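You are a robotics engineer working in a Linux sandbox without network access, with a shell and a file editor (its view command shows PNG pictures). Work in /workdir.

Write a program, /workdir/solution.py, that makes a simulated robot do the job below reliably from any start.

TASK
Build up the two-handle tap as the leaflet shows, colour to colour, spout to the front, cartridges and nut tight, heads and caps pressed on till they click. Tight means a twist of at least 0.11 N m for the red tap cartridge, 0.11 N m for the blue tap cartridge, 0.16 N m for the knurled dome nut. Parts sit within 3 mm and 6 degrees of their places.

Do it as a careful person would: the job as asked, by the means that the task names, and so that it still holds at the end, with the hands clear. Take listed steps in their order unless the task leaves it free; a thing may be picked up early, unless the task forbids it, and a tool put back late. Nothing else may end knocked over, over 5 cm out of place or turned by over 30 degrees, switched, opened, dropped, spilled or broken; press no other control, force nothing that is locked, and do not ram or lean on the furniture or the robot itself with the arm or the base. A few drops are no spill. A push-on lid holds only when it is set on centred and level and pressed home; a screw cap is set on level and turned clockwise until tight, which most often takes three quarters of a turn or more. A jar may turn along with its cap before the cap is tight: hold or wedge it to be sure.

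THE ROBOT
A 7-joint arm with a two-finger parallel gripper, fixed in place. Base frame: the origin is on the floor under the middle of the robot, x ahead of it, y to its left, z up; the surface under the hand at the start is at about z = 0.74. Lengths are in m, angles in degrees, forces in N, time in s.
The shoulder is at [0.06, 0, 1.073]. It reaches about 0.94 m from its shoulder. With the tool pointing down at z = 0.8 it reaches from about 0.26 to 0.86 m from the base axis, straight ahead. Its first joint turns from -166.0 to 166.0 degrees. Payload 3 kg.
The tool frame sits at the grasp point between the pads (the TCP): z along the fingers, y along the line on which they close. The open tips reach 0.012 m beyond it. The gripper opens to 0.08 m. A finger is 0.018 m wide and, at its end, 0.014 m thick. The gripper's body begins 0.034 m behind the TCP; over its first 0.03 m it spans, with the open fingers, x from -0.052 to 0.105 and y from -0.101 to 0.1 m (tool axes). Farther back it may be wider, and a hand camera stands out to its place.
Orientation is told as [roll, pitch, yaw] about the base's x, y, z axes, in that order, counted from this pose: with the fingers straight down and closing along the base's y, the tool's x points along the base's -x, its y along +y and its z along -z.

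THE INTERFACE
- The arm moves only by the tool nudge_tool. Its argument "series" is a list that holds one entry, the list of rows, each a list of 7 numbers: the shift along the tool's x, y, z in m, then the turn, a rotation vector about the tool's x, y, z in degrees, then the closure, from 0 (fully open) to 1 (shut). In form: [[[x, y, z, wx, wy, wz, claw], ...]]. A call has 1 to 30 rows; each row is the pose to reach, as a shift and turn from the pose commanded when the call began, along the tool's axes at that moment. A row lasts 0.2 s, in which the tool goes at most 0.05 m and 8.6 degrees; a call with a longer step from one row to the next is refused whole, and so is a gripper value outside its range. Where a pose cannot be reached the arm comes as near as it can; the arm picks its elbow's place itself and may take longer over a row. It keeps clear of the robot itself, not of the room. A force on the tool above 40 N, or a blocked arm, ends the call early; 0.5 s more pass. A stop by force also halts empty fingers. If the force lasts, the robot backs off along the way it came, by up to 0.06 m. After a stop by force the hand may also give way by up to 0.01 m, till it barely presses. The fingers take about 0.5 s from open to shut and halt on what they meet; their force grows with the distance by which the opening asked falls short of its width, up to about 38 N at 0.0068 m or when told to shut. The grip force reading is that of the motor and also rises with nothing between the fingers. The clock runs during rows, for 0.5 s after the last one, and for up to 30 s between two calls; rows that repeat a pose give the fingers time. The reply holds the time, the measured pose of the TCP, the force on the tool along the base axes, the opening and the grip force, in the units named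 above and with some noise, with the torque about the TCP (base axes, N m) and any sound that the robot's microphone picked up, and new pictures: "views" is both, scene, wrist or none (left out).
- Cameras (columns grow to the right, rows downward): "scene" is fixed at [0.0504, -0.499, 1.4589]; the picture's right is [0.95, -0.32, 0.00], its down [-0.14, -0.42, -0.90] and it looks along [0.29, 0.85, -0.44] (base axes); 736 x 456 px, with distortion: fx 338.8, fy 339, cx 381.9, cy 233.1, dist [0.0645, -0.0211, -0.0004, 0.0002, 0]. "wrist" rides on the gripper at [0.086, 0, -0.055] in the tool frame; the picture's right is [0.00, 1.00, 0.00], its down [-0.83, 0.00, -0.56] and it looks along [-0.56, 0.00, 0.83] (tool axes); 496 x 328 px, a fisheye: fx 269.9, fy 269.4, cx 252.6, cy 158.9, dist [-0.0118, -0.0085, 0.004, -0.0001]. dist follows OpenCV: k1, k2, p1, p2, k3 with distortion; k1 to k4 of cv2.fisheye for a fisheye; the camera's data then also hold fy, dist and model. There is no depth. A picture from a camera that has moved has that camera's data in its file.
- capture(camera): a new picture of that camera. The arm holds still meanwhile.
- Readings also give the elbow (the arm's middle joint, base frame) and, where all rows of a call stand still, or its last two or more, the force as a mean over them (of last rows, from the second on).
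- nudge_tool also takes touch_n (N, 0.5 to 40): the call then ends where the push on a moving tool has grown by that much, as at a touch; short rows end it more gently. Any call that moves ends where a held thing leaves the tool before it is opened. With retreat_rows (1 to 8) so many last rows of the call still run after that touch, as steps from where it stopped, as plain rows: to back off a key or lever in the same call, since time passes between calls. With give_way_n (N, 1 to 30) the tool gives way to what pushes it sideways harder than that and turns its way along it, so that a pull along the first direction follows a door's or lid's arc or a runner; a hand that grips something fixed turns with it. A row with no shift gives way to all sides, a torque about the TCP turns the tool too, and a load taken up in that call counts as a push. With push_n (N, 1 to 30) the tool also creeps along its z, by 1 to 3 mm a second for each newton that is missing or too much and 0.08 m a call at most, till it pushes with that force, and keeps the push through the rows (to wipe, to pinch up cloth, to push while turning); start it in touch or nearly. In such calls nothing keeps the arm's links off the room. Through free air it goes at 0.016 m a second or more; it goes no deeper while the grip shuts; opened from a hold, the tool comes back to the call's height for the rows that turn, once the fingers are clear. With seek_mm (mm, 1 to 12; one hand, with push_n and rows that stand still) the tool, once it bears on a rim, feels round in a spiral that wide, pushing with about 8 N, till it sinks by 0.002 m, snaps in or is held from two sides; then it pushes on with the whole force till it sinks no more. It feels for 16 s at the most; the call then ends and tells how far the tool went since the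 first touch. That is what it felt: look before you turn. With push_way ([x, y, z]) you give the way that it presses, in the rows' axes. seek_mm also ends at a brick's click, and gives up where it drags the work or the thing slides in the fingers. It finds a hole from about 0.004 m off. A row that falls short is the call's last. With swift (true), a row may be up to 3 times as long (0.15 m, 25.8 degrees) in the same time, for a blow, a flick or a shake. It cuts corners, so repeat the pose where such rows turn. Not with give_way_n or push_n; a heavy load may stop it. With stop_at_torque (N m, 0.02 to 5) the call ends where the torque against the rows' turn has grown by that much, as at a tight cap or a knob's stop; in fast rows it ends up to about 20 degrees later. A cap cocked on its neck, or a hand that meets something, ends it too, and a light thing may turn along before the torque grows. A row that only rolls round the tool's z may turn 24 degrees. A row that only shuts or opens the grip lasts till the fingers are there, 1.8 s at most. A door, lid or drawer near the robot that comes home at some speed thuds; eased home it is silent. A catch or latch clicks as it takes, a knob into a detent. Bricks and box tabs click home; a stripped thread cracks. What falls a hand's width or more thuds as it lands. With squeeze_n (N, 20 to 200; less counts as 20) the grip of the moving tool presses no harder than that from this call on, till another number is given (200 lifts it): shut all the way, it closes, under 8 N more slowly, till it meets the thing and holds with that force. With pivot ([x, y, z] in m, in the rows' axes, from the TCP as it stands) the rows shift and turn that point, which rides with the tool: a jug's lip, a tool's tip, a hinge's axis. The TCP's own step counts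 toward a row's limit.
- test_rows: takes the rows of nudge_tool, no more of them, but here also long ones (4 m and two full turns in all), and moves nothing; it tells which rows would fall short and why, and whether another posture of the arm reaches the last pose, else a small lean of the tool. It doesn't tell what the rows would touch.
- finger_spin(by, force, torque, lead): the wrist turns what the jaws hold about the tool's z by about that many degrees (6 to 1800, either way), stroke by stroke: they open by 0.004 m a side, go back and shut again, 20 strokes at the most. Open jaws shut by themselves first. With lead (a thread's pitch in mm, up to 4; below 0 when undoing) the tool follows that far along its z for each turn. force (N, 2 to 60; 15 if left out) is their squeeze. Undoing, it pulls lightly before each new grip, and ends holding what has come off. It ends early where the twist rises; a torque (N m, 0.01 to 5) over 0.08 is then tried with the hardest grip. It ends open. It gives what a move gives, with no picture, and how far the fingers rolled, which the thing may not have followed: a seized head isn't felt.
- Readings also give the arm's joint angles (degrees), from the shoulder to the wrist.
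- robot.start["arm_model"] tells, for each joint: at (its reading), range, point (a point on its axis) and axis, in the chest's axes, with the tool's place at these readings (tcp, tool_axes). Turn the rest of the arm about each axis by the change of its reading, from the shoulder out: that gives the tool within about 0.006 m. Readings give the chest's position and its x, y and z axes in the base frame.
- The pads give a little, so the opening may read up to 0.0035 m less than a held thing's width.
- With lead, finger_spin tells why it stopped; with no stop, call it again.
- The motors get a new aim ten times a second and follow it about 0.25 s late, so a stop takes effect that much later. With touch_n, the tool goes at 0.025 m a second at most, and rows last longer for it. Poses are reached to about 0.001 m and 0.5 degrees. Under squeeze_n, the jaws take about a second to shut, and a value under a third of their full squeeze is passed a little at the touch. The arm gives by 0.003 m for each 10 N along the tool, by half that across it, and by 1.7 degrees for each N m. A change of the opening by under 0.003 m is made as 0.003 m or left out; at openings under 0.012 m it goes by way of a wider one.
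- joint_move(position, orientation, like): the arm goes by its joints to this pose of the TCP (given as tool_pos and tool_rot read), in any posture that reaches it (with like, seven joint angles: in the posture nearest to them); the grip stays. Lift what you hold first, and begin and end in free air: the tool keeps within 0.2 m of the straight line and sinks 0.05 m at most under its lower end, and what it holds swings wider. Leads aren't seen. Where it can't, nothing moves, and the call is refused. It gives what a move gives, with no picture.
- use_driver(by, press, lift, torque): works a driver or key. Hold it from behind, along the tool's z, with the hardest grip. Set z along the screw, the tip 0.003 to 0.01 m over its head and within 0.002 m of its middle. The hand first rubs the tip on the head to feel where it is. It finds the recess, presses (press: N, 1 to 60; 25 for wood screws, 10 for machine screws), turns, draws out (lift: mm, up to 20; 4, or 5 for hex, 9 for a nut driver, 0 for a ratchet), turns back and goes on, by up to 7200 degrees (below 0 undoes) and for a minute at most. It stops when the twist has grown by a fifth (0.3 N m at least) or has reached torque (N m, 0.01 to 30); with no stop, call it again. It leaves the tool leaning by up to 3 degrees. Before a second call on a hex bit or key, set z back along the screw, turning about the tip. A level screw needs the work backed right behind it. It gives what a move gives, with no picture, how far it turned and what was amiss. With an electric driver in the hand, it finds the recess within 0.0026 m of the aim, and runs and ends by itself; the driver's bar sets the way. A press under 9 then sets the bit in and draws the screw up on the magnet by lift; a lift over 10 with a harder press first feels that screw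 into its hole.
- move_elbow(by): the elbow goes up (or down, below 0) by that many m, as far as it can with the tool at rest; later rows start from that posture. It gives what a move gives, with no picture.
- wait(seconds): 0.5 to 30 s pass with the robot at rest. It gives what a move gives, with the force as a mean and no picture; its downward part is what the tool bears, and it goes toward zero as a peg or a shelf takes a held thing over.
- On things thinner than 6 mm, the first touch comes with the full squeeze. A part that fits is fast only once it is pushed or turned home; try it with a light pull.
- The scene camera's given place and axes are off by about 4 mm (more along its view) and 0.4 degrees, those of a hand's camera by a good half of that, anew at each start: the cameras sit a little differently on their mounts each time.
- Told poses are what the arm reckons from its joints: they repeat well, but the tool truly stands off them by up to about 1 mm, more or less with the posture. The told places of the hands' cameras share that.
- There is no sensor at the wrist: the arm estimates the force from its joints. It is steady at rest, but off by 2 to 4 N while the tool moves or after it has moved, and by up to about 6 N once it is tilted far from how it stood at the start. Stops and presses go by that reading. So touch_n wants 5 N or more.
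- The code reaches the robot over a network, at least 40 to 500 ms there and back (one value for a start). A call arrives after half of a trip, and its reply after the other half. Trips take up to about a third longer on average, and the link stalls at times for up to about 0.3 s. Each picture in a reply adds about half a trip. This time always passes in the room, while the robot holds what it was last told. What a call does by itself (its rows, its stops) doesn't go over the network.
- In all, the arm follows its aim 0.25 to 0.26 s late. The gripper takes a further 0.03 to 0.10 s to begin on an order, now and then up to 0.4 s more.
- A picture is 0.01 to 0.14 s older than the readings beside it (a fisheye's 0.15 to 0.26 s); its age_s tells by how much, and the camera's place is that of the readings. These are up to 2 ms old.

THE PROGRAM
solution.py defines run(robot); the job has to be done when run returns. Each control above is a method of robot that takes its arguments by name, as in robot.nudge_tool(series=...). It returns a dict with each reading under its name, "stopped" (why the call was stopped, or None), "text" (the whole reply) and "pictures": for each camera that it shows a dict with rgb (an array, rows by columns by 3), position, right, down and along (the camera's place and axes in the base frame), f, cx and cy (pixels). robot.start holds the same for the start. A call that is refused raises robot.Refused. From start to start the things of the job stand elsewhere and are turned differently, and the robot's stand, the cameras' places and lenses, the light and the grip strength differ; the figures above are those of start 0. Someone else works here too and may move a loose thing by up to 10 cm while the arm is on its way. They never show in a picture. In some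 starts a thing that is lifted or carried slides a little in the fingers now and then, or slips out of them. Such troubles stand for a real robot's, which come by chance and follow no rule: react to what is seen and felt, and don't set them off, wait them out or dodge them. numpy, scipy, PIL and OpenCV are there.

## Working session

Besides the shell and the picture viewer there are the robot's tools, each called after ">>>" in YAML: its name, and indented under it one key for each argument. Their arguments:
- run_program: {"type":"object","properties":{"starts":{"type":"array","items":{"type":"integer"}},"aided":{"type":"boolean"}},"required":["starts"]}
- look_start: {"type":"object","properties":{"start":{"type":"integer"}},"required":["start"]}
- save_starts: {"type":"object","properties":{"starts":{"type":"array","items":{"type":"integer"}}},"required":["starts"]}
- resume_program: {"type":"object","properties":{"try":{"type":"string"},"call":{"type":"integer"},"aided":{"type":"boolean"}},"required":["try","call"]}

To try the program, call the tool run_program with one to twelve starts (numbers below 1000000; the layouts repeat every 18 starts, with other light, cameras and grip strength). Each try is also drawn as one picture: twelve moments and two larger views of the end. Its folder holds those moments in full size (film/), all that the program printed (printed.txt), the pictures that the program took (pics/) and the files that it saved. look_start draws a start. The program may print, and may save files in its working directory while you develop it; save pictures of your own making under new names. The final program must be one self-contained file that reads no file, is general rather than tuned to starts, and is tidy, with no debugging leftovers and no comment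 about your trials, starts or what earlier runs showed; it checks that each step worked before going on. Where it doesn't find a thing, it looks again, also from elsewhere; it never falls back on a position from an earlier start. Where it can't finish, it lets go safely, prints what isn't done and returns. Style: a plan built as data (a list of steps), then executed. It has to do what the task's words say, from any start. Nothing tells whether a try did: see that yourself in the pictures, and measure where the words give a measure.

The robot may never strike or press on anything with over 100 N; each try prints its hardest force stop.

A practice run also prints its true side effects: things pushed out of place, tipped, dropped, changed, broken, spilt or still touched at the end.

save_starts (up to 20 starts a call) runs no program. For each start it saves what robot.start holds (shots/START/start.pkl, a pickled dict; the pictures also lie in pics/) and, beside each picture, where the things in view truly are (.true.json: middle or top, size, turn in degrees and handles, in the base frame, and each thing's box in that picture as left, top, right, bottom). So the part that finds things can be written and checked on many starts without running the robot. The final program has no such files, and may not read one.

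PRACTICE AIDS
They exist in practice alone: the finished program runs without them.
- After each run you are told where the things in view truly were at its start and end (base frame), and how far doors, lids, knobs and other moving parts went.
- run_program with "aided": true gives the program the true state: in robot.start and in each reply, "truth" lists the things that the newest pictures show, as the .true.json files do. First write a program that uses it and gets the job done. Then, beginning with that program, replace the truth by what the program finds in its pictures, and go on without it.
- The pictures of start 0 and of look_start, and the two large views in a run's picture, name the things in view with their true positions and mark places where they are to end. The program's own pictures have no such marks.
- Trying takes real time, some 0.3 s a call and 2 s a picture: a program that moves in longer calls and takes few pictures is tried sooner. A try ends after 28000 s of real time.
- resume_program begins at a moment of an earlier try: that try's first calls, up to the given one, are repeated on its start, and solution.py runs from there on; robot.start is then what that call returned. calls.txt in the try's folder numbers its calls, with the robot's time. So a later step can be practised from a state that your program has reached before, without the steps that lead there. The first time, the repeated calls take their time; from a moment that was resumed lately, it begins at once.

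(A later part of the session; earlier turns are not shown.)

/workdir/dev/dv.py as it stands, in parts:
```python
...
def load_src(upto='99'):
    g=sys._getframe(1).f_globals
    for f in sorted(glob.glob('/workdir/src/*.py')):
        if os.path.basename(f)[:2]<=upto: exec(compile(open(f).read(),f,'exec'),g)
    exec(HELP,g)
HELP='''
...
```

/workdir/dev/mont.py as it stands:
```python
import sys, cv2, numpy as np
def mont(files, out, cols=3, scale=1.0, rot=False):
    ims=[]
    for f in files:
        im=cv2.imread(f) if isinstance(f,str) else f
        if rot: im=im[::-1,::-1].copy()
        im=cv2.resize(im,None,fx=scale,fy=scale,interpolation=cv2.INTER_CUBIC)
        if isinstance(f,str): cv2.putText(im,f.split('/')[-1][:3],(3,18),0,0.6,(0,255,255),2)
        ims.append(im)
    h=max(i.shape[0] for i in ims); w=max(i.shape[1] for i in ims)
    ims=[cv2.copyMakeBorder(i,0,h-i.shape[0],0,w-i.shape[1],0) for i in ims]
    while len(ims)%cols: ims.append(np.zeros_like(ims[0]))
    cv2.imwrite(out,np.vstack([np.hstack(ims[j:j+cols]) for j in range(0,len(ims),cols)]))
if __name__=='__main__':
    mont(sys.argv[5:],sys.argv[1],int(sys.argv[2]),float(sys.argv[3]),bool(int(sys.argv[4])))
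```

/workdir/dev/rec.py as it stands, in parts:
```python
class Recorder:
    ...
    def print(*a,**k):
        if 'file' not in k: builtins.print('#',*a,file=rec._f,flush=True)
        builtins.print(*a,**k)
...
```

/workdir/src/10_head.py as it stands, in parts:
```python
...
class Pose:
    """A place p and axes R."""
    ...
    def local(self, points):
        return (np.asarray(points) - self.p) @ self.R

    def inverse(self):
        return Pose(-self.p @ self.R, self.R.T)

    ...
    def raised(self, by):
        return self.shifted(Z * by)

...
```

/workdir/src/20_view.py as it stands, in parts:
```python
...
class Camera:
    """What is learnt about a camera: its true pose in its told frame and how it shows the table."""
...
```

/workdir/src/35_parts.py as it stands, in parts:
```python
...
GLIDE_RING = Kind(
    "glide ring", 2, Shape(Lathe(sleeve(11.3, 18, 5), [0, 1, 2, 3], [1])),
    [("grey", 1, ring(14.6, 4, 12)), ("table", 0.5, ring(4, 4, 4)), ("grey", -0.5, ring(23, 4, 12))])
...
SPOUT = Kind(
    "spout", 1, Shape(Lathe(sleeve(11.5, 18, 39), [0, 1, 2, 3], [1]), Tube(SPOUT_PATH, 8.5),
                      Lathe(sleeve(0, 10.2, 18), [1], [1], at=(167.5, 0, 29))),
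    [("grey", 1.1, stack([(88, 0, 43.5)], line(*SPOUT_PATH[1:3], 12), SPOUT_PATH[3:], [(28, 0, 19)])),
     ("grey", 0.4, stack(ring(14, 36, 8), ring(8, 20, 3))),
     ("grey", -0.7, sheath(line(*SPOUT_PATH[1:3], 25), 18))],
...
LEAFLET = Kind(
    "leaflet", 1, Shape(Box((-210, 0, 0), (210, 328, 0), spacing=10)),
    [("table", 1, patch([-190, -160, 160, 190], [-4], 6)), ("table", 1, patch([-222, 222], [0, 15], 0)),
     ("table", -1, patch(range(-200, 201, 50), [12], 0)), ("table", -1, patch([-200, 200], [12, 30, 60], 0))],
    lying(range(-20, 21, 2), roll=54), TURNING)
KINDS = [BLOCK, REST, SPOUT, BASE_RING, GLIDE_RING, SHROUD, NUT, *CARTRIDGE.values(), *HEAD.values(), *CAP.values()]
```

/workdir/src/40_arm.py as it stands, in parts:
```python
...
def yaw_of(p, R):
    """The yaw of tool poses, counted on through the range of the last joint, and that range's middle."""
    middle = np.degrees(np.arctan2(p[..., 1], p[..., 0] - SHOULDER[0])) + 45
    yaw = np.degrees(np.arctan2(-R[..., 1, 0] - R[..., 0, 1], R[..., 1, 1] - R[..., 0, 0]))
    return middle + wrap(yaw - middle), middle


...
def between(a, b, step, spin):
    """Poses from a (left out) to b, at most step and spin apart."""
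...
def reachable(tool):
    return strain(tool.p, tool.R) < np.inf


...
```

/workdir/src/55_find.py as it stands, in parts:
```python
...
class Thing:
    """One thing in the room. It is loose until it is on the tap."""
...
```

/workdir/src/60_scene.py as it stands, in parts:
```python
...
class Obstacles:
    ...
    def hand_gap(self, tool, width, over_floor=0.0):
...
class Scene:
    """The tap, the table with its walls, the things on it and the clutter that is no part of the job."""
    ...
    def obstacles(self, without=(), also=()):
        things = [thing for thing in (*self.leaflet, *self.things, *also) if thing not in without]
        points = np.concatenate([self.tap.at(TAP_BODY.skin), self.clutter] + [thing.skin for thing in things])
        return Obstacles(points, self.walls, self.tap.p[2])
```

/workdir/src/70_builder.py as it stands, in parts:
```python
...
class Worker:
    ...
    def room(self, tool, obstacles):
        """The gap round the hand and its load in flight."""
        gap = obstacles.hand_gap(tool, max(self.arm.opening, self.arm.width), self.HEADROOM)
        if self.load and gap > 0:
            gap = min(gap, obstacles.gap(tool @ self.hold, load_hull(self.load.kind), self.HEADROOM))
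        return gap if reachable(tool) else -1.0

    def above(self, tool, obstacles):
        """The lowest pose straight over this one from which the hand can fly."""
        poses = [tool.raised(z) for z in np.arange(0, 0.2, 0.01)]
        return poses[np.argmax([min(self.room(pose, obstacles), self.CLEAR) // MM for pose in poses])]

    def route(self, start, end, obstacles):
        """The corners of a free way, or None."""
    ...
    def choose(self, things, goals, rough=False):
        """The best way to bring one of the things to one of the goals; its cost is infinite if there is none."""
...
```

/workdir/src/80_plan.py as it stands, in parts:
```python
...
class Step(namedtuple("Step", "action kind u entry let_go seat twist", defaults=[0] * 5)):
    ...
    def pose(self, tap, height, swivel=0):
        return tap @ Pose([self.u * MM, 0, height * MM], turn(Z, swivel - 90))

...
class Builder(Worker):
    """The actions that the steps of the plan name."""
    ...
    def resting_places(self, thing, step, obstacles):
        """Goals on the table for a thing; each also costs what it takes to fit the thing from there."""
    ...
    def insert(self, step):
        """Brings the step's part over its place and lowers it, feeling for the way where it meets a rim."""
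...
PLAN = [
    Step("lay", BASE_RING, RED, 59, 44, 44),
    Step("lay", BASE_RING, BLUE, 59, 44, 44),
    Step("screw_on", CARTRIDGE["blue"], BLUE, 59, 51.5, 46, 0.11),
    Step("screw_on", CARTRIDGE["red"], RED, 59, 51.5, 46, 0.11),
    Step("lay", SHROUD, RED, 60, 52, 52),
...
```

```bash
cd /workdir; grep "^# \|refine" runs/023_start9/trace.txt | grep -v "let_go\|stroke [1-7] " | cut -c1-150 | sed 's/\(\.[0-9][0-9]\)[0-9]*/\1/g'; tail -4 runs/023_start9/trace.txt | cut -c1-250
```

```text
# >> find_tap [0s]
# >> survey [23s]
# >> lay base ring@-90 [72s]
# >> insert base ring@-90 [72s]
# >> take base ring grip(c0.8 w50 lean0 roll0)  [79s]
  refine base ring n1 fit 0.53 d[-1.01  0.04  0.  ] turn 0.0
  refine base ring n2 fit 0.55 d[-0.    0.12  0.  ] turn 0.0
  refine base ring n1 fit 0.51 d[ 0.54  1.16 -0.02] turn 2.0
# >> check_hold [98s]
  refine base ring n1 fit 0.44 d[-0.16  0.23  0.38] turn 1.1
#   slid base ring [ 1.06  0.   -0.43] [-0.    0.98  0.  ]
#   foot base ring [-89.61  -0.45  43.8 ] [-1.2 -0.3  2.5]
# >> confirm base ring [110s]
  refine base ring n1 fit 0.38 d[ 0.88 -0.37  0.27] turn 0.0
# >> lay base ring@90 [113s]
# >> insert base ring@90 [113s]
# >> take base ring grip(c1.3 w50 lean5 roll0)  [114s]
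  refine base ring n1 fit 0.57 d[-0.12 -0.02  0.  ] turn 0.0
  refine base ring n2 fit 0.58 d[-0.32  0.17  0.  ] turn 0.0
  refine base ring n1 fit 0.57 d[-0.13  0.    0.85] turn 1.3
# >> check_hold [139s]
  refine base ring n1 fit 0.41 d[0.29 0.33 1.19] turn 1.2
#   slid base ring [-0.33 -0.   -0.31] [0.   0.13 0.  ]
#   foot base ring [90.01 -0.03 44.1 ] [0.1 0.7 2.1]
# >> confirm base ring [153s]
  refine base ring n1 fit 0.38 d[0.38 0.46 0.81] turn 0.0
# >> screw_on blue cartridge@90 [155s]
# >> insert blue cartridge@90 [155s]
# >> take blue cartridge grip(c0.3 w21 lean0 roll0)  [156s]
  refine blue cartridge n1 fit 0.60 d[-0.83  1.1   0.  ] turn 0.0
  refine blue cartridge n2 fit 0.60 d[ 0.14 -0.79  0.  ] turn 0.0
  refine blue cartridge n1 fit 0.42 d[-0.53  2.85 -1.4 ] turn 0.9
# >> check_hold [177s]
  refine blue cartridge n1 fit 0.48 d[ 1.36  2.74 -1.25] turn 1.3
#   slid blue cartridge [ 0.81  0.   -0.28] [ 0.   2.2 -0. ]
#   foot blue cartridge [89.32  0.22 50.9 ] [-0.6  0.7  2.5]
#   stroke 0 0.02 0.01 -0.03 -0.09 [-0.9  2.   1.6]  0 False
#   stroke 8 0.01 0.01 -0.1 0.08 [-3.5 -2.7  2.6]  0 False
#   stroke 9 0.01 0.01 -0.05 0.18 [-1.4  1.8  2.2] stopped in row 5: the torque g 0 False
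#   stroke 10 0.02 0.01 -0.12 0.08 [0.6 0.5 2.9] stopped in row 5: the torque g 0 False
#   stroke 11 0.02 0.02 -0.05 -0.02 [-0.6  0.4  2.3] stopped in row 6: the torque g 0 False
#   top blue cartridge 0.71 [-0.2  0.2  2.7] 0
# >> screw_on red cartridge@-90 [290s]
# >> insert red cartridge@-90 [290s]
# >> take red cartridge grip(c0.5 w21 lean0 roll0)  [291s]
  refine red cartridge n1 fit 0.60 d[-1.24  0.07  0.  ] turn 0.0
  refine red cartridge n2 fit 0.59 d[ 0.03 -0.12  0.  ] turn 0.0
  refine red cartridge n1 fit 0.41 d[-0.64  2.39 -2.07] turn 0.1
# >> check_hold [307s]
  refine red cartridge n1 fit 0.49 d[-0.73  1.13 -1.03] turn 1.0
#   slid red cartridge [ 1.55 -0.   -1.08] [0.   0.95 0.  ]
#   foot red cartridge [-90.41   0.43  50.9 ] [-1.8  2.4  5.6]
#   stroke 0 0.02 0.02 0.0 -0.12 [-0.3  1.1  1.7]  0 False
#   stroke 8 0.02 0.02 -0.05 -0.1 [-0.3  0.3  3. ]  0 False
#   stroke 9 0.02 0.01 -0.03 0.07 [-1.6  0.   1.3] stopped in row 7: the torque g 0 False
#   stroke 10 0.02 0.02 -0.02 0.16 [-2.9  1.6  3. ]  0 False
#   stroke 11 0.02 0.01 -0.07 0.08 [-2.4  0.2  2.1] stopped in row 7: the torque g 0 False
#   top red cartridge 0.81 [-1.8  0.   1.3] 0
# >> lay shroud@-90 [413s]
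# >> insert shroud@-90 [413s]
# >> take shroud grip(c0.4 w41 lean0 roll0)  [414s]
  refine shroud n1 fit 0.30 d[-0.57 -0.03  0.  ] turn 0.0
  refine shroud n2 fit 0.38 d[-0.01  0.35  0.  ] turn 0.0
  refine shroud n1 fit 0.51 d[-0.02  0.22  0.72] turn 0.1
# >> check_hold [439s]
  refine shroud n1 fit 0.35 d[-0.34  0.78 -2.65] turn 8.8
#   slid shroud [ 1.88 -0.    3.14] [0.   8.67 0.  ]
#   foot shroud [-89.72   0.27  51.9 ] [-0.2  0.2  4. ]
# >> confirm shroud [456s]
  refine shroud n1 fit 0.26 d[0.74 0.65 0.29] turn 0.0
# >> lay shroud@90 [459s]
# >> insert shroud@90 [459s]
# >> take shroud grip(c0.5 w41 lean0 roll0)  [460s]
  refine shroud n1 fit 0.31 d[-0.3   0.91  0.  ] turn 0.0
  refine shroud n2 fit 0.37 d[-0.26  0.11  0.  ] turn 0.0
  refine shroud n1 fit 0.51 d[-0.2   0.1   0.48] turn 0.8
# >> check_hold [488s]
  refine shroud n1 fit 0.54 d[-0.37 -0.74  1.41] turn 1.1
#   slid shroud [ 1.16 -0.   -0.94] [ 0.    0.39 -0.  ]
#   foot shroud [89.69  0.44 51.9 ] [-1.6 -0.8  5.8]
# >> confirm shroud [502s]
  refine shroud n1 fit 0.34 d[-0.08  0.03  1.16] turn 0.0
# >> lay glide ring@0 [505s]
# >> insert glide ring@0 [505s]
# >> take glide ring grip(c1.1 w36 lean0 roll0)  [506s]
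  refine glide ring n1 fit 0.72 d[-0.03  0.68  0.  ] turn 0.0
  refine glide ring n2 fit 0.70 d[ 0.05 -0.04  0.  ] turn 0.0
  refine glide ring n1 fit 0.57 d[ 1.02  2.98 -1.83] turn 2.1
# >> check_hold [523s]
  refine glide ring n1 fit 0.30 d[ 0.23  1.48 -1.19] turn 0.5
#   slid glide ring [ 1.67 -0.   -0.72] [-0.    1.65  0.  ]
#   foot glide ring [-0.27  0.11 63.7 ] [-0.8  0.5  2.5]
# >> confirm glide ring [531s]
  refine glide ring n1 fit 0.25 d[ 0.05 -0.06 -0.06] turn 0.0
# >> clear_front spout@0 [534s]
# >> stage glide ring glide ring@0    [534s]
# >> take glide ring grip(c1.2 w36 lean0 roll0)  [537s]
  refine glide ring n1 fit 0.72 d[-0.26  0.39  0.  ] turn 0.0
  refine glide ring n2 fit 0.72 d[ 0.04 -0.13  0.  ] turn 0.0
  refine glide ring n1 fit 0.57 d[ 1.74  1.5  -1.24] turn 1.7
# >> put_down  [550s]
480 wait seconds=0.5 t767.7 p[0.4151, 0.4382, 0.7536] r[0.0, 0.1, 40.9] F[-0.9, 1.5, 1.8] Tz-0.15 w0.0343 j[47, 36, 3, 122, -5, 23, 13] mean force: [-0.91, 1.51, 1.75]
481 capture camera=wrist  pic 52
  refine glide ring n1 fit 0.57 d[ 1.74  1.5  -1.24] turn 1.7
# >> put_down  [550s]
```

```bash
cd /workdir; cat >> dev/dv.py <<'E'
HELP+='''
class FakeRobot:
    class Refused(Exception): pass
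    def __init__(s,start): s.start=start
    def test_rows(s,**k): return {'text':'ok'}
def loadrun(run):
    return pickle.load(open(f'/workdir/runs/{run}/rec.pkl','rb'))
def worker_at(rec,k):
    e=rec['dump'][k]; d=e[4]
    w=Builder(FakeRobot(rec['pics'][e[2]-1][1] if e[2] else rec['start']))
    sc=w.scene=Scene(Pose(*d['tap'])); w.arm.camera=Camera(Pose(*d['mount']),d['tint'])
    for k in ('corners','sides','walls','clutter'): setattr(sc,k,d[k])
    K={k.name:k for k in KINDS+[LEAFLET]}; th=[]
    for n,p,R,loose in d['things']:
        th.append(Thing(K[n],Pose(p,R))); th[-1].loose=loose
    sc.leaflet=[t for t in th if t.kind is LEAFLET]; sc.things=[t for t in th if t.kind is not LEAFLET]
    w.load=th[d['load']] if d['load'] is not None else None; w.hold=Pose(*d['hold']) if d['hold'] else None; w.arm.opening=d['opening']
    return w
'''
E
cat > /tmp/d.py <<'E'
import sys; sys.path.insert(0,'/workdir/dev')
from dv import *
load_src()
rec=loadrun('023_start9'); w=worker_at(rec,-1); print(rec['dump'][-1][:4])
w2=worker_at(rec,[k for k,e in enumerate(rec['dump']) if e[0]=='stage'][-1])
th=w2.scene.loose(GLIDE_RING)[0]; sp=Thing(SPOUT,PLAN[7].pose(w.scene.tap,49))
places=w2.resting_places(th,PLAN[9],w2.scene.obstacles([th],[sp])); way=w2.choose([th],[g for g,t in places],True)
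obs=w.scene.obstacles([w.load]); tool=way.goal.pose@w.hold.inverse()
print(w.scene.tap.local(tool.p),[round(w.room(tool.raised(z),obs),4) for z in np.arange(0,.2,.02)],[round(w.room(w.arm.aim.raised(z),obs),4) for z in np.arange(0,.2,.02)])
s,e=w.above(w.arm.aim,obs),w.above(tool.raised(.012),obs)
print(yaw_of(s.p,s.R),yaw_of(e.p,e.R),w.route(s,e,obs))
E
python /tmp/d.py
```

```text
('put_down', 481, 53, [''])
[ 0.12 -0.22  0.01] [-1.0, -1.0, -1.0, -1.0, 0.02, 0.02, 0.02, 0.02, 0.02, 0.02] [-1.0, -1.0, -1.0, -1.0, 0.02, 0.02, 0.02, 0.02, 0.02, 0.02]
(np.float64(40.900000000000006), np.float64(95.98005521533436)) (np.float64(61.01683514787149), np.float64(82.54151610322339)) None
```

```bash
cd /workdir; cat >> /tmp/d.py <<'E'
print(s.p,e.p,[round(w.room(p,obs),3) for p in between(s,e,.015,7)])
print([(round(obs.hand_gap(p,0.034,.062),3),bool(reachable(p))) for p in between(s.raised(.05),e.raised(.05),.015,7)]); print(between(s,e,.015,7)[3].R, w.hold.R)
E
python /tmp/d.py
```

```text
('put_down', 481, 53, [''])
[ 0.12 -0.22  0.01] [-1.0, -1.0, -1.0, -1.0, 0.02, 0.02, 0.02, 0.02, 0.02, 0.02] [-1.0, -1.0, -1.0, -1.0, 0.02, 0.02, 0.02, 0.02, 0.02, 0.02]
(np.float64(40.900000000000006), np.float64(95.98005521533436)) (np.float64(61.01683514787149), np.float64(82.54151610322339)) None
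[0.42 0.44 0.82] [0.52 0.35 0.82] [0.02, 0.02, 0.02, 0.02, 0.02, 0.02, 0.02, 0.02, 0.02, -1.0]
[(0.02, True), (0.02, True), (0.02, True), (0.02, True), (0.02, True), (0.02, True), (0.02, True), (0.02, True), (0.02, True), (0.02, True)]
[[-0.66 -0.75 -0.  ]
 [-0.75  0.66 -0.  ]
 [ 0.    0.   -1.  ]] [[-0.75 -0.66  0.  ]
 [-0.66  0.75  0.  ]
 [-0.   -0.   -1.  ]]
```

```bash
cd /workdir; ls; ls src dev runs | head -120; wc -l src/*
```

```text
data
dev
old
pics
runs
shots
solution.py
src
start0
dev:
_state.py
a.png
b.png
ba0.py
base0.py
corr.npy
corr0.npy
corr6.npy
corr8.npy
dv.py
e1.py
e1h.py
e2.py
e3.py
e4.py
e5.py
e6.py
findtap0.py
findtap1.py
g1.py
g2.py
g3.py
g4.py
grid.py
hook.py
m.png
m0.png
m2.png
m9.png
mk.sh
mkdata.py
mont.py
o1.txt
o2.txt
p1.py
p2.py
p3.py
p4.py
p5.py
p6.py
p7.py
q1.py
rec.py
s1.py
scene_a.png
scene_b.png
scene_c.png
state.py
t1.py
t2.py
t3.py
t4.py
tap8.pkl
tomo.py
tr.sh
vis0.py
vol.png
wrist_a.png
wrist_b.png
x0.py

runs:
002_start8
003_start8
004_start8
005_start8
006_start8
007_start0
007_start6
007_start8
008_start9
009_start9
010_start9
011_start9
012_start9
013_start9
014_start0
014_start11
015_start1
015_start2
015_start3
015_start4
015_start5
015_start6
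015_start7
015_start8
016_start10
016_start12
016_start13
016_start14
016_start15
016_start16
016_start17
016_start9
017_start3
018_start3
019_start3
020_start9
021_start9
022_start9
023_start9

src:
10_head.py
20_view.py
30_fit.py
35_parts.py
40_arm.py
50_tap.py
55_find.py
60_scene.py
65_grips.py
70_builder.py
80_plan.py
   85 src/10_head.py
  138 src/20_view.py
  195 src/30_fit.py
  114 src/35_parts.py
  158 src/40_arm.py
   71 src/50_tap.py
  184 src/55_find.py
  111 src/60_scene.py
  192 src/65_grips.py
  206 src/70_builder.py
  206 src/80_plan.py
 1660 total
```

```bash
cd /workdir; cat src/10_head* src/20_view* src/30_fit*
```

```text
"""Builds up the two-handle tap as its leaflet shows.

The robot finds the tap, calibrates its hand camera on it, maps the loose parts and then works
through PLAN. Lengths are in m and angles in degrees; the shapes of the parts are given in mm.
"""
import functools
import heapq
import itertools
from collections import namedtuple

import cv2
import numpy as np
from scipy.spatial import cKDTree
from scipy.spatial.transform import Rotation

MM = 0.001
X, Y, Z = np.eye(3)


def unit(v):
    v = np.asarray(v, float)
    return v / (np.linalg.norm(v, axis=-1, keepdims=True) + 1e-12)


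def turn(axis, degrees):
    return Rotation.from_rotvec(unit(axis) * degrees, degrees=True).as_matrix()


def twist(vector):
    """Rotation matrix of a rotation vector in radians."""
    return cv2.Rodrigues(np.asarray(vector, float))[0]


def angle_between(a, b):
    return np.degrees(np.arccos(np.clip(np.dot(unit(a), unit(b)), -1, 1)))


def swing(a, b):
    """The shortest rotation that takes direction a to direction b."""
    axis = np.cross(a, b)
    if np.linalg.norm(axis) < 1e-9:
        axis = np.cross(a, X if abs(unit(a)[0]) < 0.9 else Y)
    return turn(axis, angle_between(a, b))


def heading(v):
    return np.degrees(np.arctan2(v[1], v[0]))


def wrap(degrees):
    return (degrees + 180) % 360 - 180


class Pose:
    """A place p and axes R."""

    def __init__(self, p=(0, 0, 0), R=np.eye(3)):
        self.p, self.R = np.array(p, float), np.array(R, float)

    def __matmul__(self, other):
        return Pose(self.at(other.p), self.R @ other.R)

    def at(self, points):
        return np.asarray(points) @ self.R.T + self.p

    def local(self, points):
        return (np.asarray(points) - self.p) @ self.R

    def inverse(self):
        return Pose(-self.p @ self.R, self.R.T)

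    def shifted(self, by):
        return Pose(self.p + by, self.R)

    def raised(self, by):
        return self.shifted(Z * by)

    def turned(self, R, about=None):
        about = self.p if about is None else about
        return Pose(about + R @ (self.p - about), R @ self.R)

    @property
    def axis(self):
        return self.R[:, 2]


# ---------------------------------------------------------------- pictures

def ramp(x, zero, one):
    return np.clip((x - zero) / (one - zero), 0, 1)


def sample(image, px):
    """Bilinear samples of an image at an array of pixel places; zero outside it."""
    flat = np.asarray(px, np.float32).reshape(-1, 2)
    rows = np.full((-(-len(flat) // 1024) * 1024, 2), -9, np.float32)
    rows[:len(flat)] = flat
    out = cv2.remap(image, rows.reshape(-1, 1024, 2), None, cv2.INTER_LINEAR)
    return out.reshape(len(rows), -1)[:len(flat)].reshape(px.shape[:-1] + image.shape[2:])


def finger_hulls(width):
    """Corner points of the convex pieces of both fingers, in the tool frame."""
    levels = [(0.0115, 0.0, 0.0145), (-0.0055, 0.0, 0.0145), (-0.0055, 0.007, 0.015),
              (-0.021, 0.015, 0.027), (-0.04, 0.012, 0.027)]
    return [np.array([[x, side * (width / 2 + y), z] for z, *ys in pair for y in ys
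                      for x in (-0.0095, 0.0095)])
            for side in (-1, 1) for pair in (levels[0:2], levels[2:4], levels[3:5])]


class Camera:
    """What is learnt about a camera: its true pose in its told frame and how it shows the table."""

    def __init__(self, mount=Pose(), table_tint=(-0.1, 0.04)):
        self.mount, self.table_tint = mount, table_tint


class View:
    """A picture with its camera, and the tool pose and opening where it comes from the hand."""

    def __init__(self, picture, camera=Camera(), tool=None, width=0.08):
        self.picture, self.rgb, self.camera, self.tool, self.width = picture, picture["rgb"], camera, tool, width
        u, _, vt = np.linalg.svd(np.array([picture[k] for k in ("right", "down", "along")]).T)
        self.told = Pose(picture["position"], u @ vt)
        self.pose = self.told @ camera.mount
        self.focal = np.array([picture["f"], picture.get("fy", picture["f"])])
        self.centre = np.array([picture["cx"], picture["cy"]])
        self.fisheye = picture.get("model") == "fisheye"
        k = list(picture.get("dist", [0] * 5))
        self.lens = k[:4] if self.fisheye else [k[0], k[1], k[4], 0]
        self.cache = {}

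    def through(self, camera):
        return View(self.picture, camera, self.tool, self.width)

    def stretch(self, t):
        k, t2 = self.lens, t * t
        return 1 + t2 * (k[0] + t2 * (k[1] + t2 * (k[2] + t2 * k[3])))

    def project(self, points, pose=None):
        q = (pose or self.pose).local(points)
        r = np.hypot(q[..., 0], q[..., 1]) + 1e-12
        t = np.arctan2(r, q[..., 2])
        t = np.minimum(t, 1.7) if self.fisheye else np.tan(np.minimum(t, 1.02))
        return q[..., :2] * (t * self.stretch(t) / r)[..., None] * self.focal + self.centre

    def ray(self, px):
        m = (np.asarray(px, float) - self.centre) / self.focal
        t = bent = np.linalg.norm(m, axis=-1, keepdims=True) + 1e-12
        for _ in range(6):
            t = bent / self.stretch(t)
        t = t if self.fisheye else np.arctan(t)
        return np.concatenate([m / bent * np.sin(t), np.cos(t)], -1) @ self.pose.R.T

    def on_level(self, px, z):
        d = self.ray(px)
        return self.pose.p + d * (z - self.pose.p[2]) / np.minimum(d[..., 2:], -1e-6)

    def layer(self, name):
        """A map over the picture: 'free' (not the hand), 'tone' (for edges), 'tint' or a colour."""
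        if name not in self.cache:
            make = {"free": self.free_map, "tone": self.tone_map, "tint": self.tint_map}.get(name, self.colour_maps)
            self.cache.update(make())
        return self.cache[name]

    def read(self, name, points):
        return sample(self.layer(name), self.project(points))

    def free_map(self):
        free = np.ones(self.rgb.shape[:2], np.uint8)
        if self.tool is not None:
            body = np.array([[x, y, -0.033] for y in np.linspace(-0.1, 0.1, 21) for x in (-0.02, 0.02)])
            pieces = finger_hulls(self.width) + [body[i:i + 4] for i in range(0, 40, 2)]
            for piece in pieces:
                px = self.project(self.tool.at(piece)).round().astype(np.int32)
                cv2.fillConvexPoly(free, cv2.convexHull(px), 0)
            free[self.rgb.max(2) == 0] = 0
        free = cv2.erode(free, np.ones((5, 5), np.uint8), borderValue=0)
        return {"free": free.astype(np.float32)}

    def tone_map(self):
        r, g, b = np.log(cv2.GaussianBlur(self.rgb.astype(np.float32), (0, 0), 0.6) + 25).transpose(2, 0, 1)
        return {"tone": np.dstack([0.3 * r + 0.5 * g + 0.2 * b, 1.3 * (r - b), 1.0 * (2 * g - r - b)])}

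    def tint_map(self):
        """Warmth, greenness and brightness; the first two hardly change with shade."""
        r, g, b = np.log(cv2.GaussianBlur(self.rgb.astype(np.float32), (0, 0), 0.7) + 8).transpose(2, 0, 1)
        return {"tint": np.dstack([r - b, 2 * g - r - b, (r + g + b) / 3])}

    def colour_maps(self):
        warm, green, bright = (self.layer("tint") - [*self.camera.table_tint, 0]).transpose(2, 0, 1)
        maps = {"table": ramp(np.hypot(warm, green), 0.2, 0.09),
                "grey": ramp(warm, 0.08, 0.2) * ramp(warm, 0.58, 0.44) * ramp(abs(green), 0.3, 0.15),
                "wood": ramp(warm, 0.42, 0.56) * ramp(warm, 1.25, 1.0) * ramp(abs(green - 0.1), 0.28, 0.16),
                "brass": ramp(warm, 0.9, 1.2) * ramp(green, 0.25, 0.45),
                "red": ramp(warm, 0.4, 0.7) * ramp(green, -0.2, -0.5),
                "blue": ramp(warm, -0.18, -0.4) * ramp(green, -0.2, -0.1),
                "dark": ramp(bright - np.percentile(bright, 70), -0.45, -0.8) * ramp(abs(warm - 0.15), 0.5, 0.3)}
        return {name: m.astype(np.float32) for name, m in maps.items()}

    def blobs(self, name, least=3):
        """Pixel centres of the patches of one colour."""
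        mask = self.layer(name) * self.layer("free") > 0.5
        _, _, stats, centres = cv2.connectedComponentsWithStats(mask.astype(np.uint8))
        return centres[1:][stats[1:, cv2.CC_STAT_AREA] >= least]

    def edge_profiles(self, points, tangents, reach):
        """Edge strength across the projected model edges, in half-pixel steps.

        Returns the pixel places, their normals, the strengths and which points can be seen.
        """
        px = self.project(points)
        along = unit(self.project(points + 1e-4 * tangents) - px)
        normal = along[:, ::-1] * [1, -1]
        steps = np.arange(-reach - 1, reach + 1.01, 0.5)
        line = px[:, None] + steps[:, None] * normal[:, None]
        tone = sum(sample(self.layer("tone"), line + k * along[:, None]) for k in (-1, 0, 1)) / 3
        free = sample(self.layer("free"), line)
        strength = np.linalg.norm(tone[:, 4:] - tone[:, :-4], axis=-1)
        strength *= (free[:, 4:] > 0.99) & (free[:, :-4] > 0.99)
        middle = len(steps) // 2
        return px, normal, strength, free[:, middle - 3:middle + 4].min(1) > 0.99


# ---------------------------------------------------------------- shapes and their fit to pictures

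def ring(radius, z, count):
    t = np.linspace(0, 2 * np.pi, count, endpoint=False)
    return np.stack([radius * np.cos(t), radius * np.sin(t), z + 0 * t], 1)


def line(a, b, spacing):
    return np.linspace(a, b, 2 + int(np.linalg.norm(np.subtract(b, a)) / spacing))


class Lathe:
    """A turned solid. profile is a closed polygon of (radius, height); rims and walls are the
    corners and sides of it, by number, that show as edges; marks are further painted circles."""

    GRID = 0.25 * MM

    def __init__(self, profile, rims, walls, marks=(), at=(0, 0, 0)):
        self.profile, self.at = np.array(profile) * MM, np.array(at) * MM
        self.circles = [self.profile[i] for i in rims] + [np.array(m) * MM for m in marks]
        self.walls = [self.profile[[i, (i + 1) % len(profile)]] for i in walls]
        self.radius, self.height = self.profile.max(0)
        cells = (self.profile / self.GRID).round().astype(np.int32)
        solid = np.zeros(cells.max(0)[::-1] + 3, np.uint8)
        cv2.fillPoly(solid, [cells], 1)
        self.solid = cv2.erode(solid, np.ones((3, 3), np.uint8)).astype(bool)

    def holds(self, points):
        q = points - self.at
        r = np.minimum(np.hypot(q[..., 0], q[..., 1]) / self.GRID + 0.5, self.solid.shape[1] - 1)
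        z = np.clip(q[..., 2] / self.GRID + 0.5, -1, self.solid.shape[0] - 1)
        return self.solid[np.floor(z).astype(int), r.astype(int)]

    def outline(self, eye):
        """Points and tangents of all edges for an eye at this place, hidden ones included."""
        eye, points, tangents = eye - self.at, [], []
        for r, z in self.circles:
            points.append(ring(r, z, max(16, int(2 * np.pi * r / (1.8 * MM)))))
            tangents.append(np.cross(Z, points[-1]) / r)
        for (r0, z0), (r1, z1) in self.walls:
            cosine = (r0 + (eye[2] - z0) * (r1 - r0) / (z1 - z0)) / (np.hypot(*eye[:2]) + 1e-9)
            if abs(cosine) >= 1:
                continue
            count = max(1, int(np.hypot(r1 - r0, z1 - z0) / (1.5 * MM)))
            for t in np.arctan2(eye[1], eye[0]) + np.array([-1, 1]) * np.arccos(cosine):
                a, b = (np.array([r * np.cos(t), r * np.sin(t), z]) for r, z in ((r0, z0), (r1, z1)))
                points.append(a + (b - a) * ((np.arange(count) + 0.5) / count)[:, None])
                tangents.append(np.tile(unit(b - a), (count, 1)))
        return np.concatenate(points) + self.at, np.concatenate(tangents)

    def skin(self):
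        rings = np.concatenate([line(a, b, 6 * MM)[:-1] for a, b in zip(self.profile, np.roll(self.profile, -1, 0))])
        return np.concatenate([ring(r, z, 1 + int(2 * np.pi * r / (5 * MM))) for r, z in rings]) + self.at


class Box:
    """A block between two corners; one without height is a painted patch."""

    def __init__(self, low, high, spacing=5):
        self.low, self.high, self.spacing = np.array(low) * MM, np.array(high) * MM, spacing * MM
        corners = np.unique(list(itertools.product(*zip(self.low, self.high))), axis=0)
        edges = [line(a, b, 0.6 * self.spacing)[1:-1] for a, b in itertools.combinations(corners, 2)
                 if np.sum(a != b) == 1 and np.linalg.norm(b - a) > 1.5 * self.spacing]
        self.points = np.concatenate(edges)
        self.tangents = np.concatenate([np.tile(unit(edge[-1] - edge[0]), (len(edge), 1)) for edge in edges])

    def holds(self, points):
        return np.all((points > self.low + 0.2 * MM) & (points < self.high - 0.2 * MM), -1)

    def outline(self, eye):
        return self.points, self.tangents

    def skin(self):
        points = np.array(list(itertools.product(*(line(a, b, self.spacing) for a, b in zip(self.low, self.high)))))
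        return points[~self.holds(points) & ((points[:, 2] > self.low[2]) | (self.high[2] == self.low[2]))]


class Tube:
    """A round tube along a line of points."""

    def __init__(self, path, radius):
        path, self.radius = np.array(path) * MM, radius * MM
        self.segments = list(zip(path[:-1], path[1:]))

    def holds(self, points):
        inside = np.zeros(points.shape[:-1], bool)
        for a, b in self.segments:
            t = np.clip((points - a) @ (b - a) / np.sum((b - a) ** 2), 0, 1)
            inside |= np.linalg.norm(points - a - t[..., None] * (b - a), axis=-1) < self.radius - 0.4 * MM
        return inside

    def outline(self, eye):
        points, tangents = [], []
        for a, b in self.segments:
            count = max(1, int(np.linalg.norm(b - a) / (2 * MM)))
            middle = a + (b - a) * ((np.arange(count) + 0.5) / count)[:, None]
            aside = self.radius * unit(np.cross(b - a, eye - middle))
            points += [middle + aside, middle - aside]
            tangents.append(np.tile(unit(b - a), (2 * count, 1)))
        return np.concatenate(points), np.concatenate(tangents)

    def skin(self):
        return np.concatenate([at + ring(self.radius, 0, 10) @ swing(Z, b - a).T
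                               for a, b in self.segments for at in line(a, b, 6 * MM)])


class Shape:
    """A rigid thing made of pieces that may hide each other."""

    STEPS = np.geomspace(0.8, 70, 26)[:, None] * MM

    def __init__(self, *pieces):
        self.pieces = pieces
        self.skin = np.concatenate([piece.skin() for piece in pieces])

    def edges(self, view, pose):
        """Points and tangents, in the shape's own frame, of the edges that the view can show."""
        eye = pose.local(view.pose.p)
        points, tangents = map(np.concatenate, zip(*(piece.outline(eye) for piece in self.pieces)))
        sight = unit(eye - points)
        rays = points[:, None] + sight[:, None] * self.STEPS
        seen = ~np.any([piece.holds(rays).any(1) for piece in self.pieces], 0)
        seen &= np.abs(np.sum(sight * tangents, 1)) < 0.97
        return points[seen], tangents[seen]


def edge_worth(strength):
    """From 0 for picture grain to 1 for a clear edge."""
    return strength ** 2 / (strength ** 2 + 0.16 ** 2)


def agreement(shape, pose, view):
    """How well the shape's edges show in the view (0 to 1), and the share of them that is in sight."""
    points, tangents = shape.edges(view, pose)
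    _, _, strength, seen = view.edge_profiles(pose.at(points), tangents @ pose.R.T, 3)
    if seen.sum() < 8:
        return 0.0, 0.0
    worth = edge_worth(strength[seen])
    on, off = worth[:, 5:8].max(1), np.minimum(worth[:, :2].max(1), worth[:, -2:].max(1))
    return float(np.mean(on - 0.5 * off)), float(seen.mean())


def fit(shape, views, place, spread, reaches=(4, 3, 2, 1.5, 1.5)):
    """Parameters x with which the shape at place(x, view) lies best on the pictures' edges.

    spread is the size that each parameter is expected to have; reaches are the widths, in
    pixels, in which edges are looked for, round by round.
    """
    spread = np.asarray(spread, float)
    x = np.zeros(len(spread))
    for reach in reaches:
        slopes, gaps, weights = [], [], []
        for view in views:
            pose = place(x, view)
            points, tangents = shape.edges(view, pose)
            px, normal, strength, seen = view.edge_profiles(pose.at(points), tangents @ pose.R.T, reach + 0.5)
            offsets = np.linspace(-reach - 0.5, reach + 0.5, strength.shape[1])
            left, mid, right = strength[:, :-2], strength[:, 1:-1], strength[:, 2:]
            merit = (mid >= left) * (mid > right) * edge_worth(mid / 2) * np.exp(-(offsets[1:-1] / reach) ** 2)
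            pick = np.arange(len(px)), merit.argmax(1)
            bend = np.minimum(left[pick] - 2 * mid[pick] + right[pick], -1e-6)
            gaps.append(offsets[1:-1][pick[1]] + np.clip(0.25 * (left[pick] - right[pick]) / bend, -0.25, 0.25))
            weights.append(edge_worth(mid[pick]) * (merit[pick] > 0) * seen)
            moved = [view.project(place(x + 0.01 * step, view).at(points)) for step in np.diag(spread)]
            slopes.append(np.stack([np.sum((m - px) * normal, 1) * 100 for m in moved], 1))
        slope, gap, weight = map(np.concatenate, (slopes, gaps, weights))
        step = np.zeros(len(x))
        for _ in range(5):
            w = weight / (1 + ((gap - slope @ step) / (0.33 * reach)) ** 2)
            step = np.linalg.solve(slope.T * w @ slope + np.eye(len(x)), slope.T @ (w * gap) - x / spread)
        x = x + step * spread
    return x


def best_shift(shape, pose, views, shifts):
    """Merits of the shape's edges for small shifts of its pose, summed over the views."""
    total = np.zeros(len(shifts))
    for view in views:
        points, tangents = shape.edges(view, pose)
        points, tangents = pose.at(points), tangents @ pose.R.T
        px = view.project(points)
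        across = unit(view.project(points + 1e-4 * tangents) - px)[:, ::-1] * [1, -1]
        moved = view.project(points + shifts[:, None])
        tone = view.layer("tone")
        strength = np.linalg.norm(sample(tone, moved + across) - sample(tone, moved - across), axis=-1)
        free = sample(view.layer("free"), moved) > 0.99
        total += np.sum(np.where(free, edge_worth(strength), 0.2), 1) / len(px)
    return total / len(views)


def disc_grid(radius, step, a=X, b=Y):
    ticks = np.arange(-int(radius / step), int(radius / step) + 1) * step
    return np.array([i * a + j * b for i in ticks for j in ticks if np.hypot(i, j) <= radius * 1.01])
```

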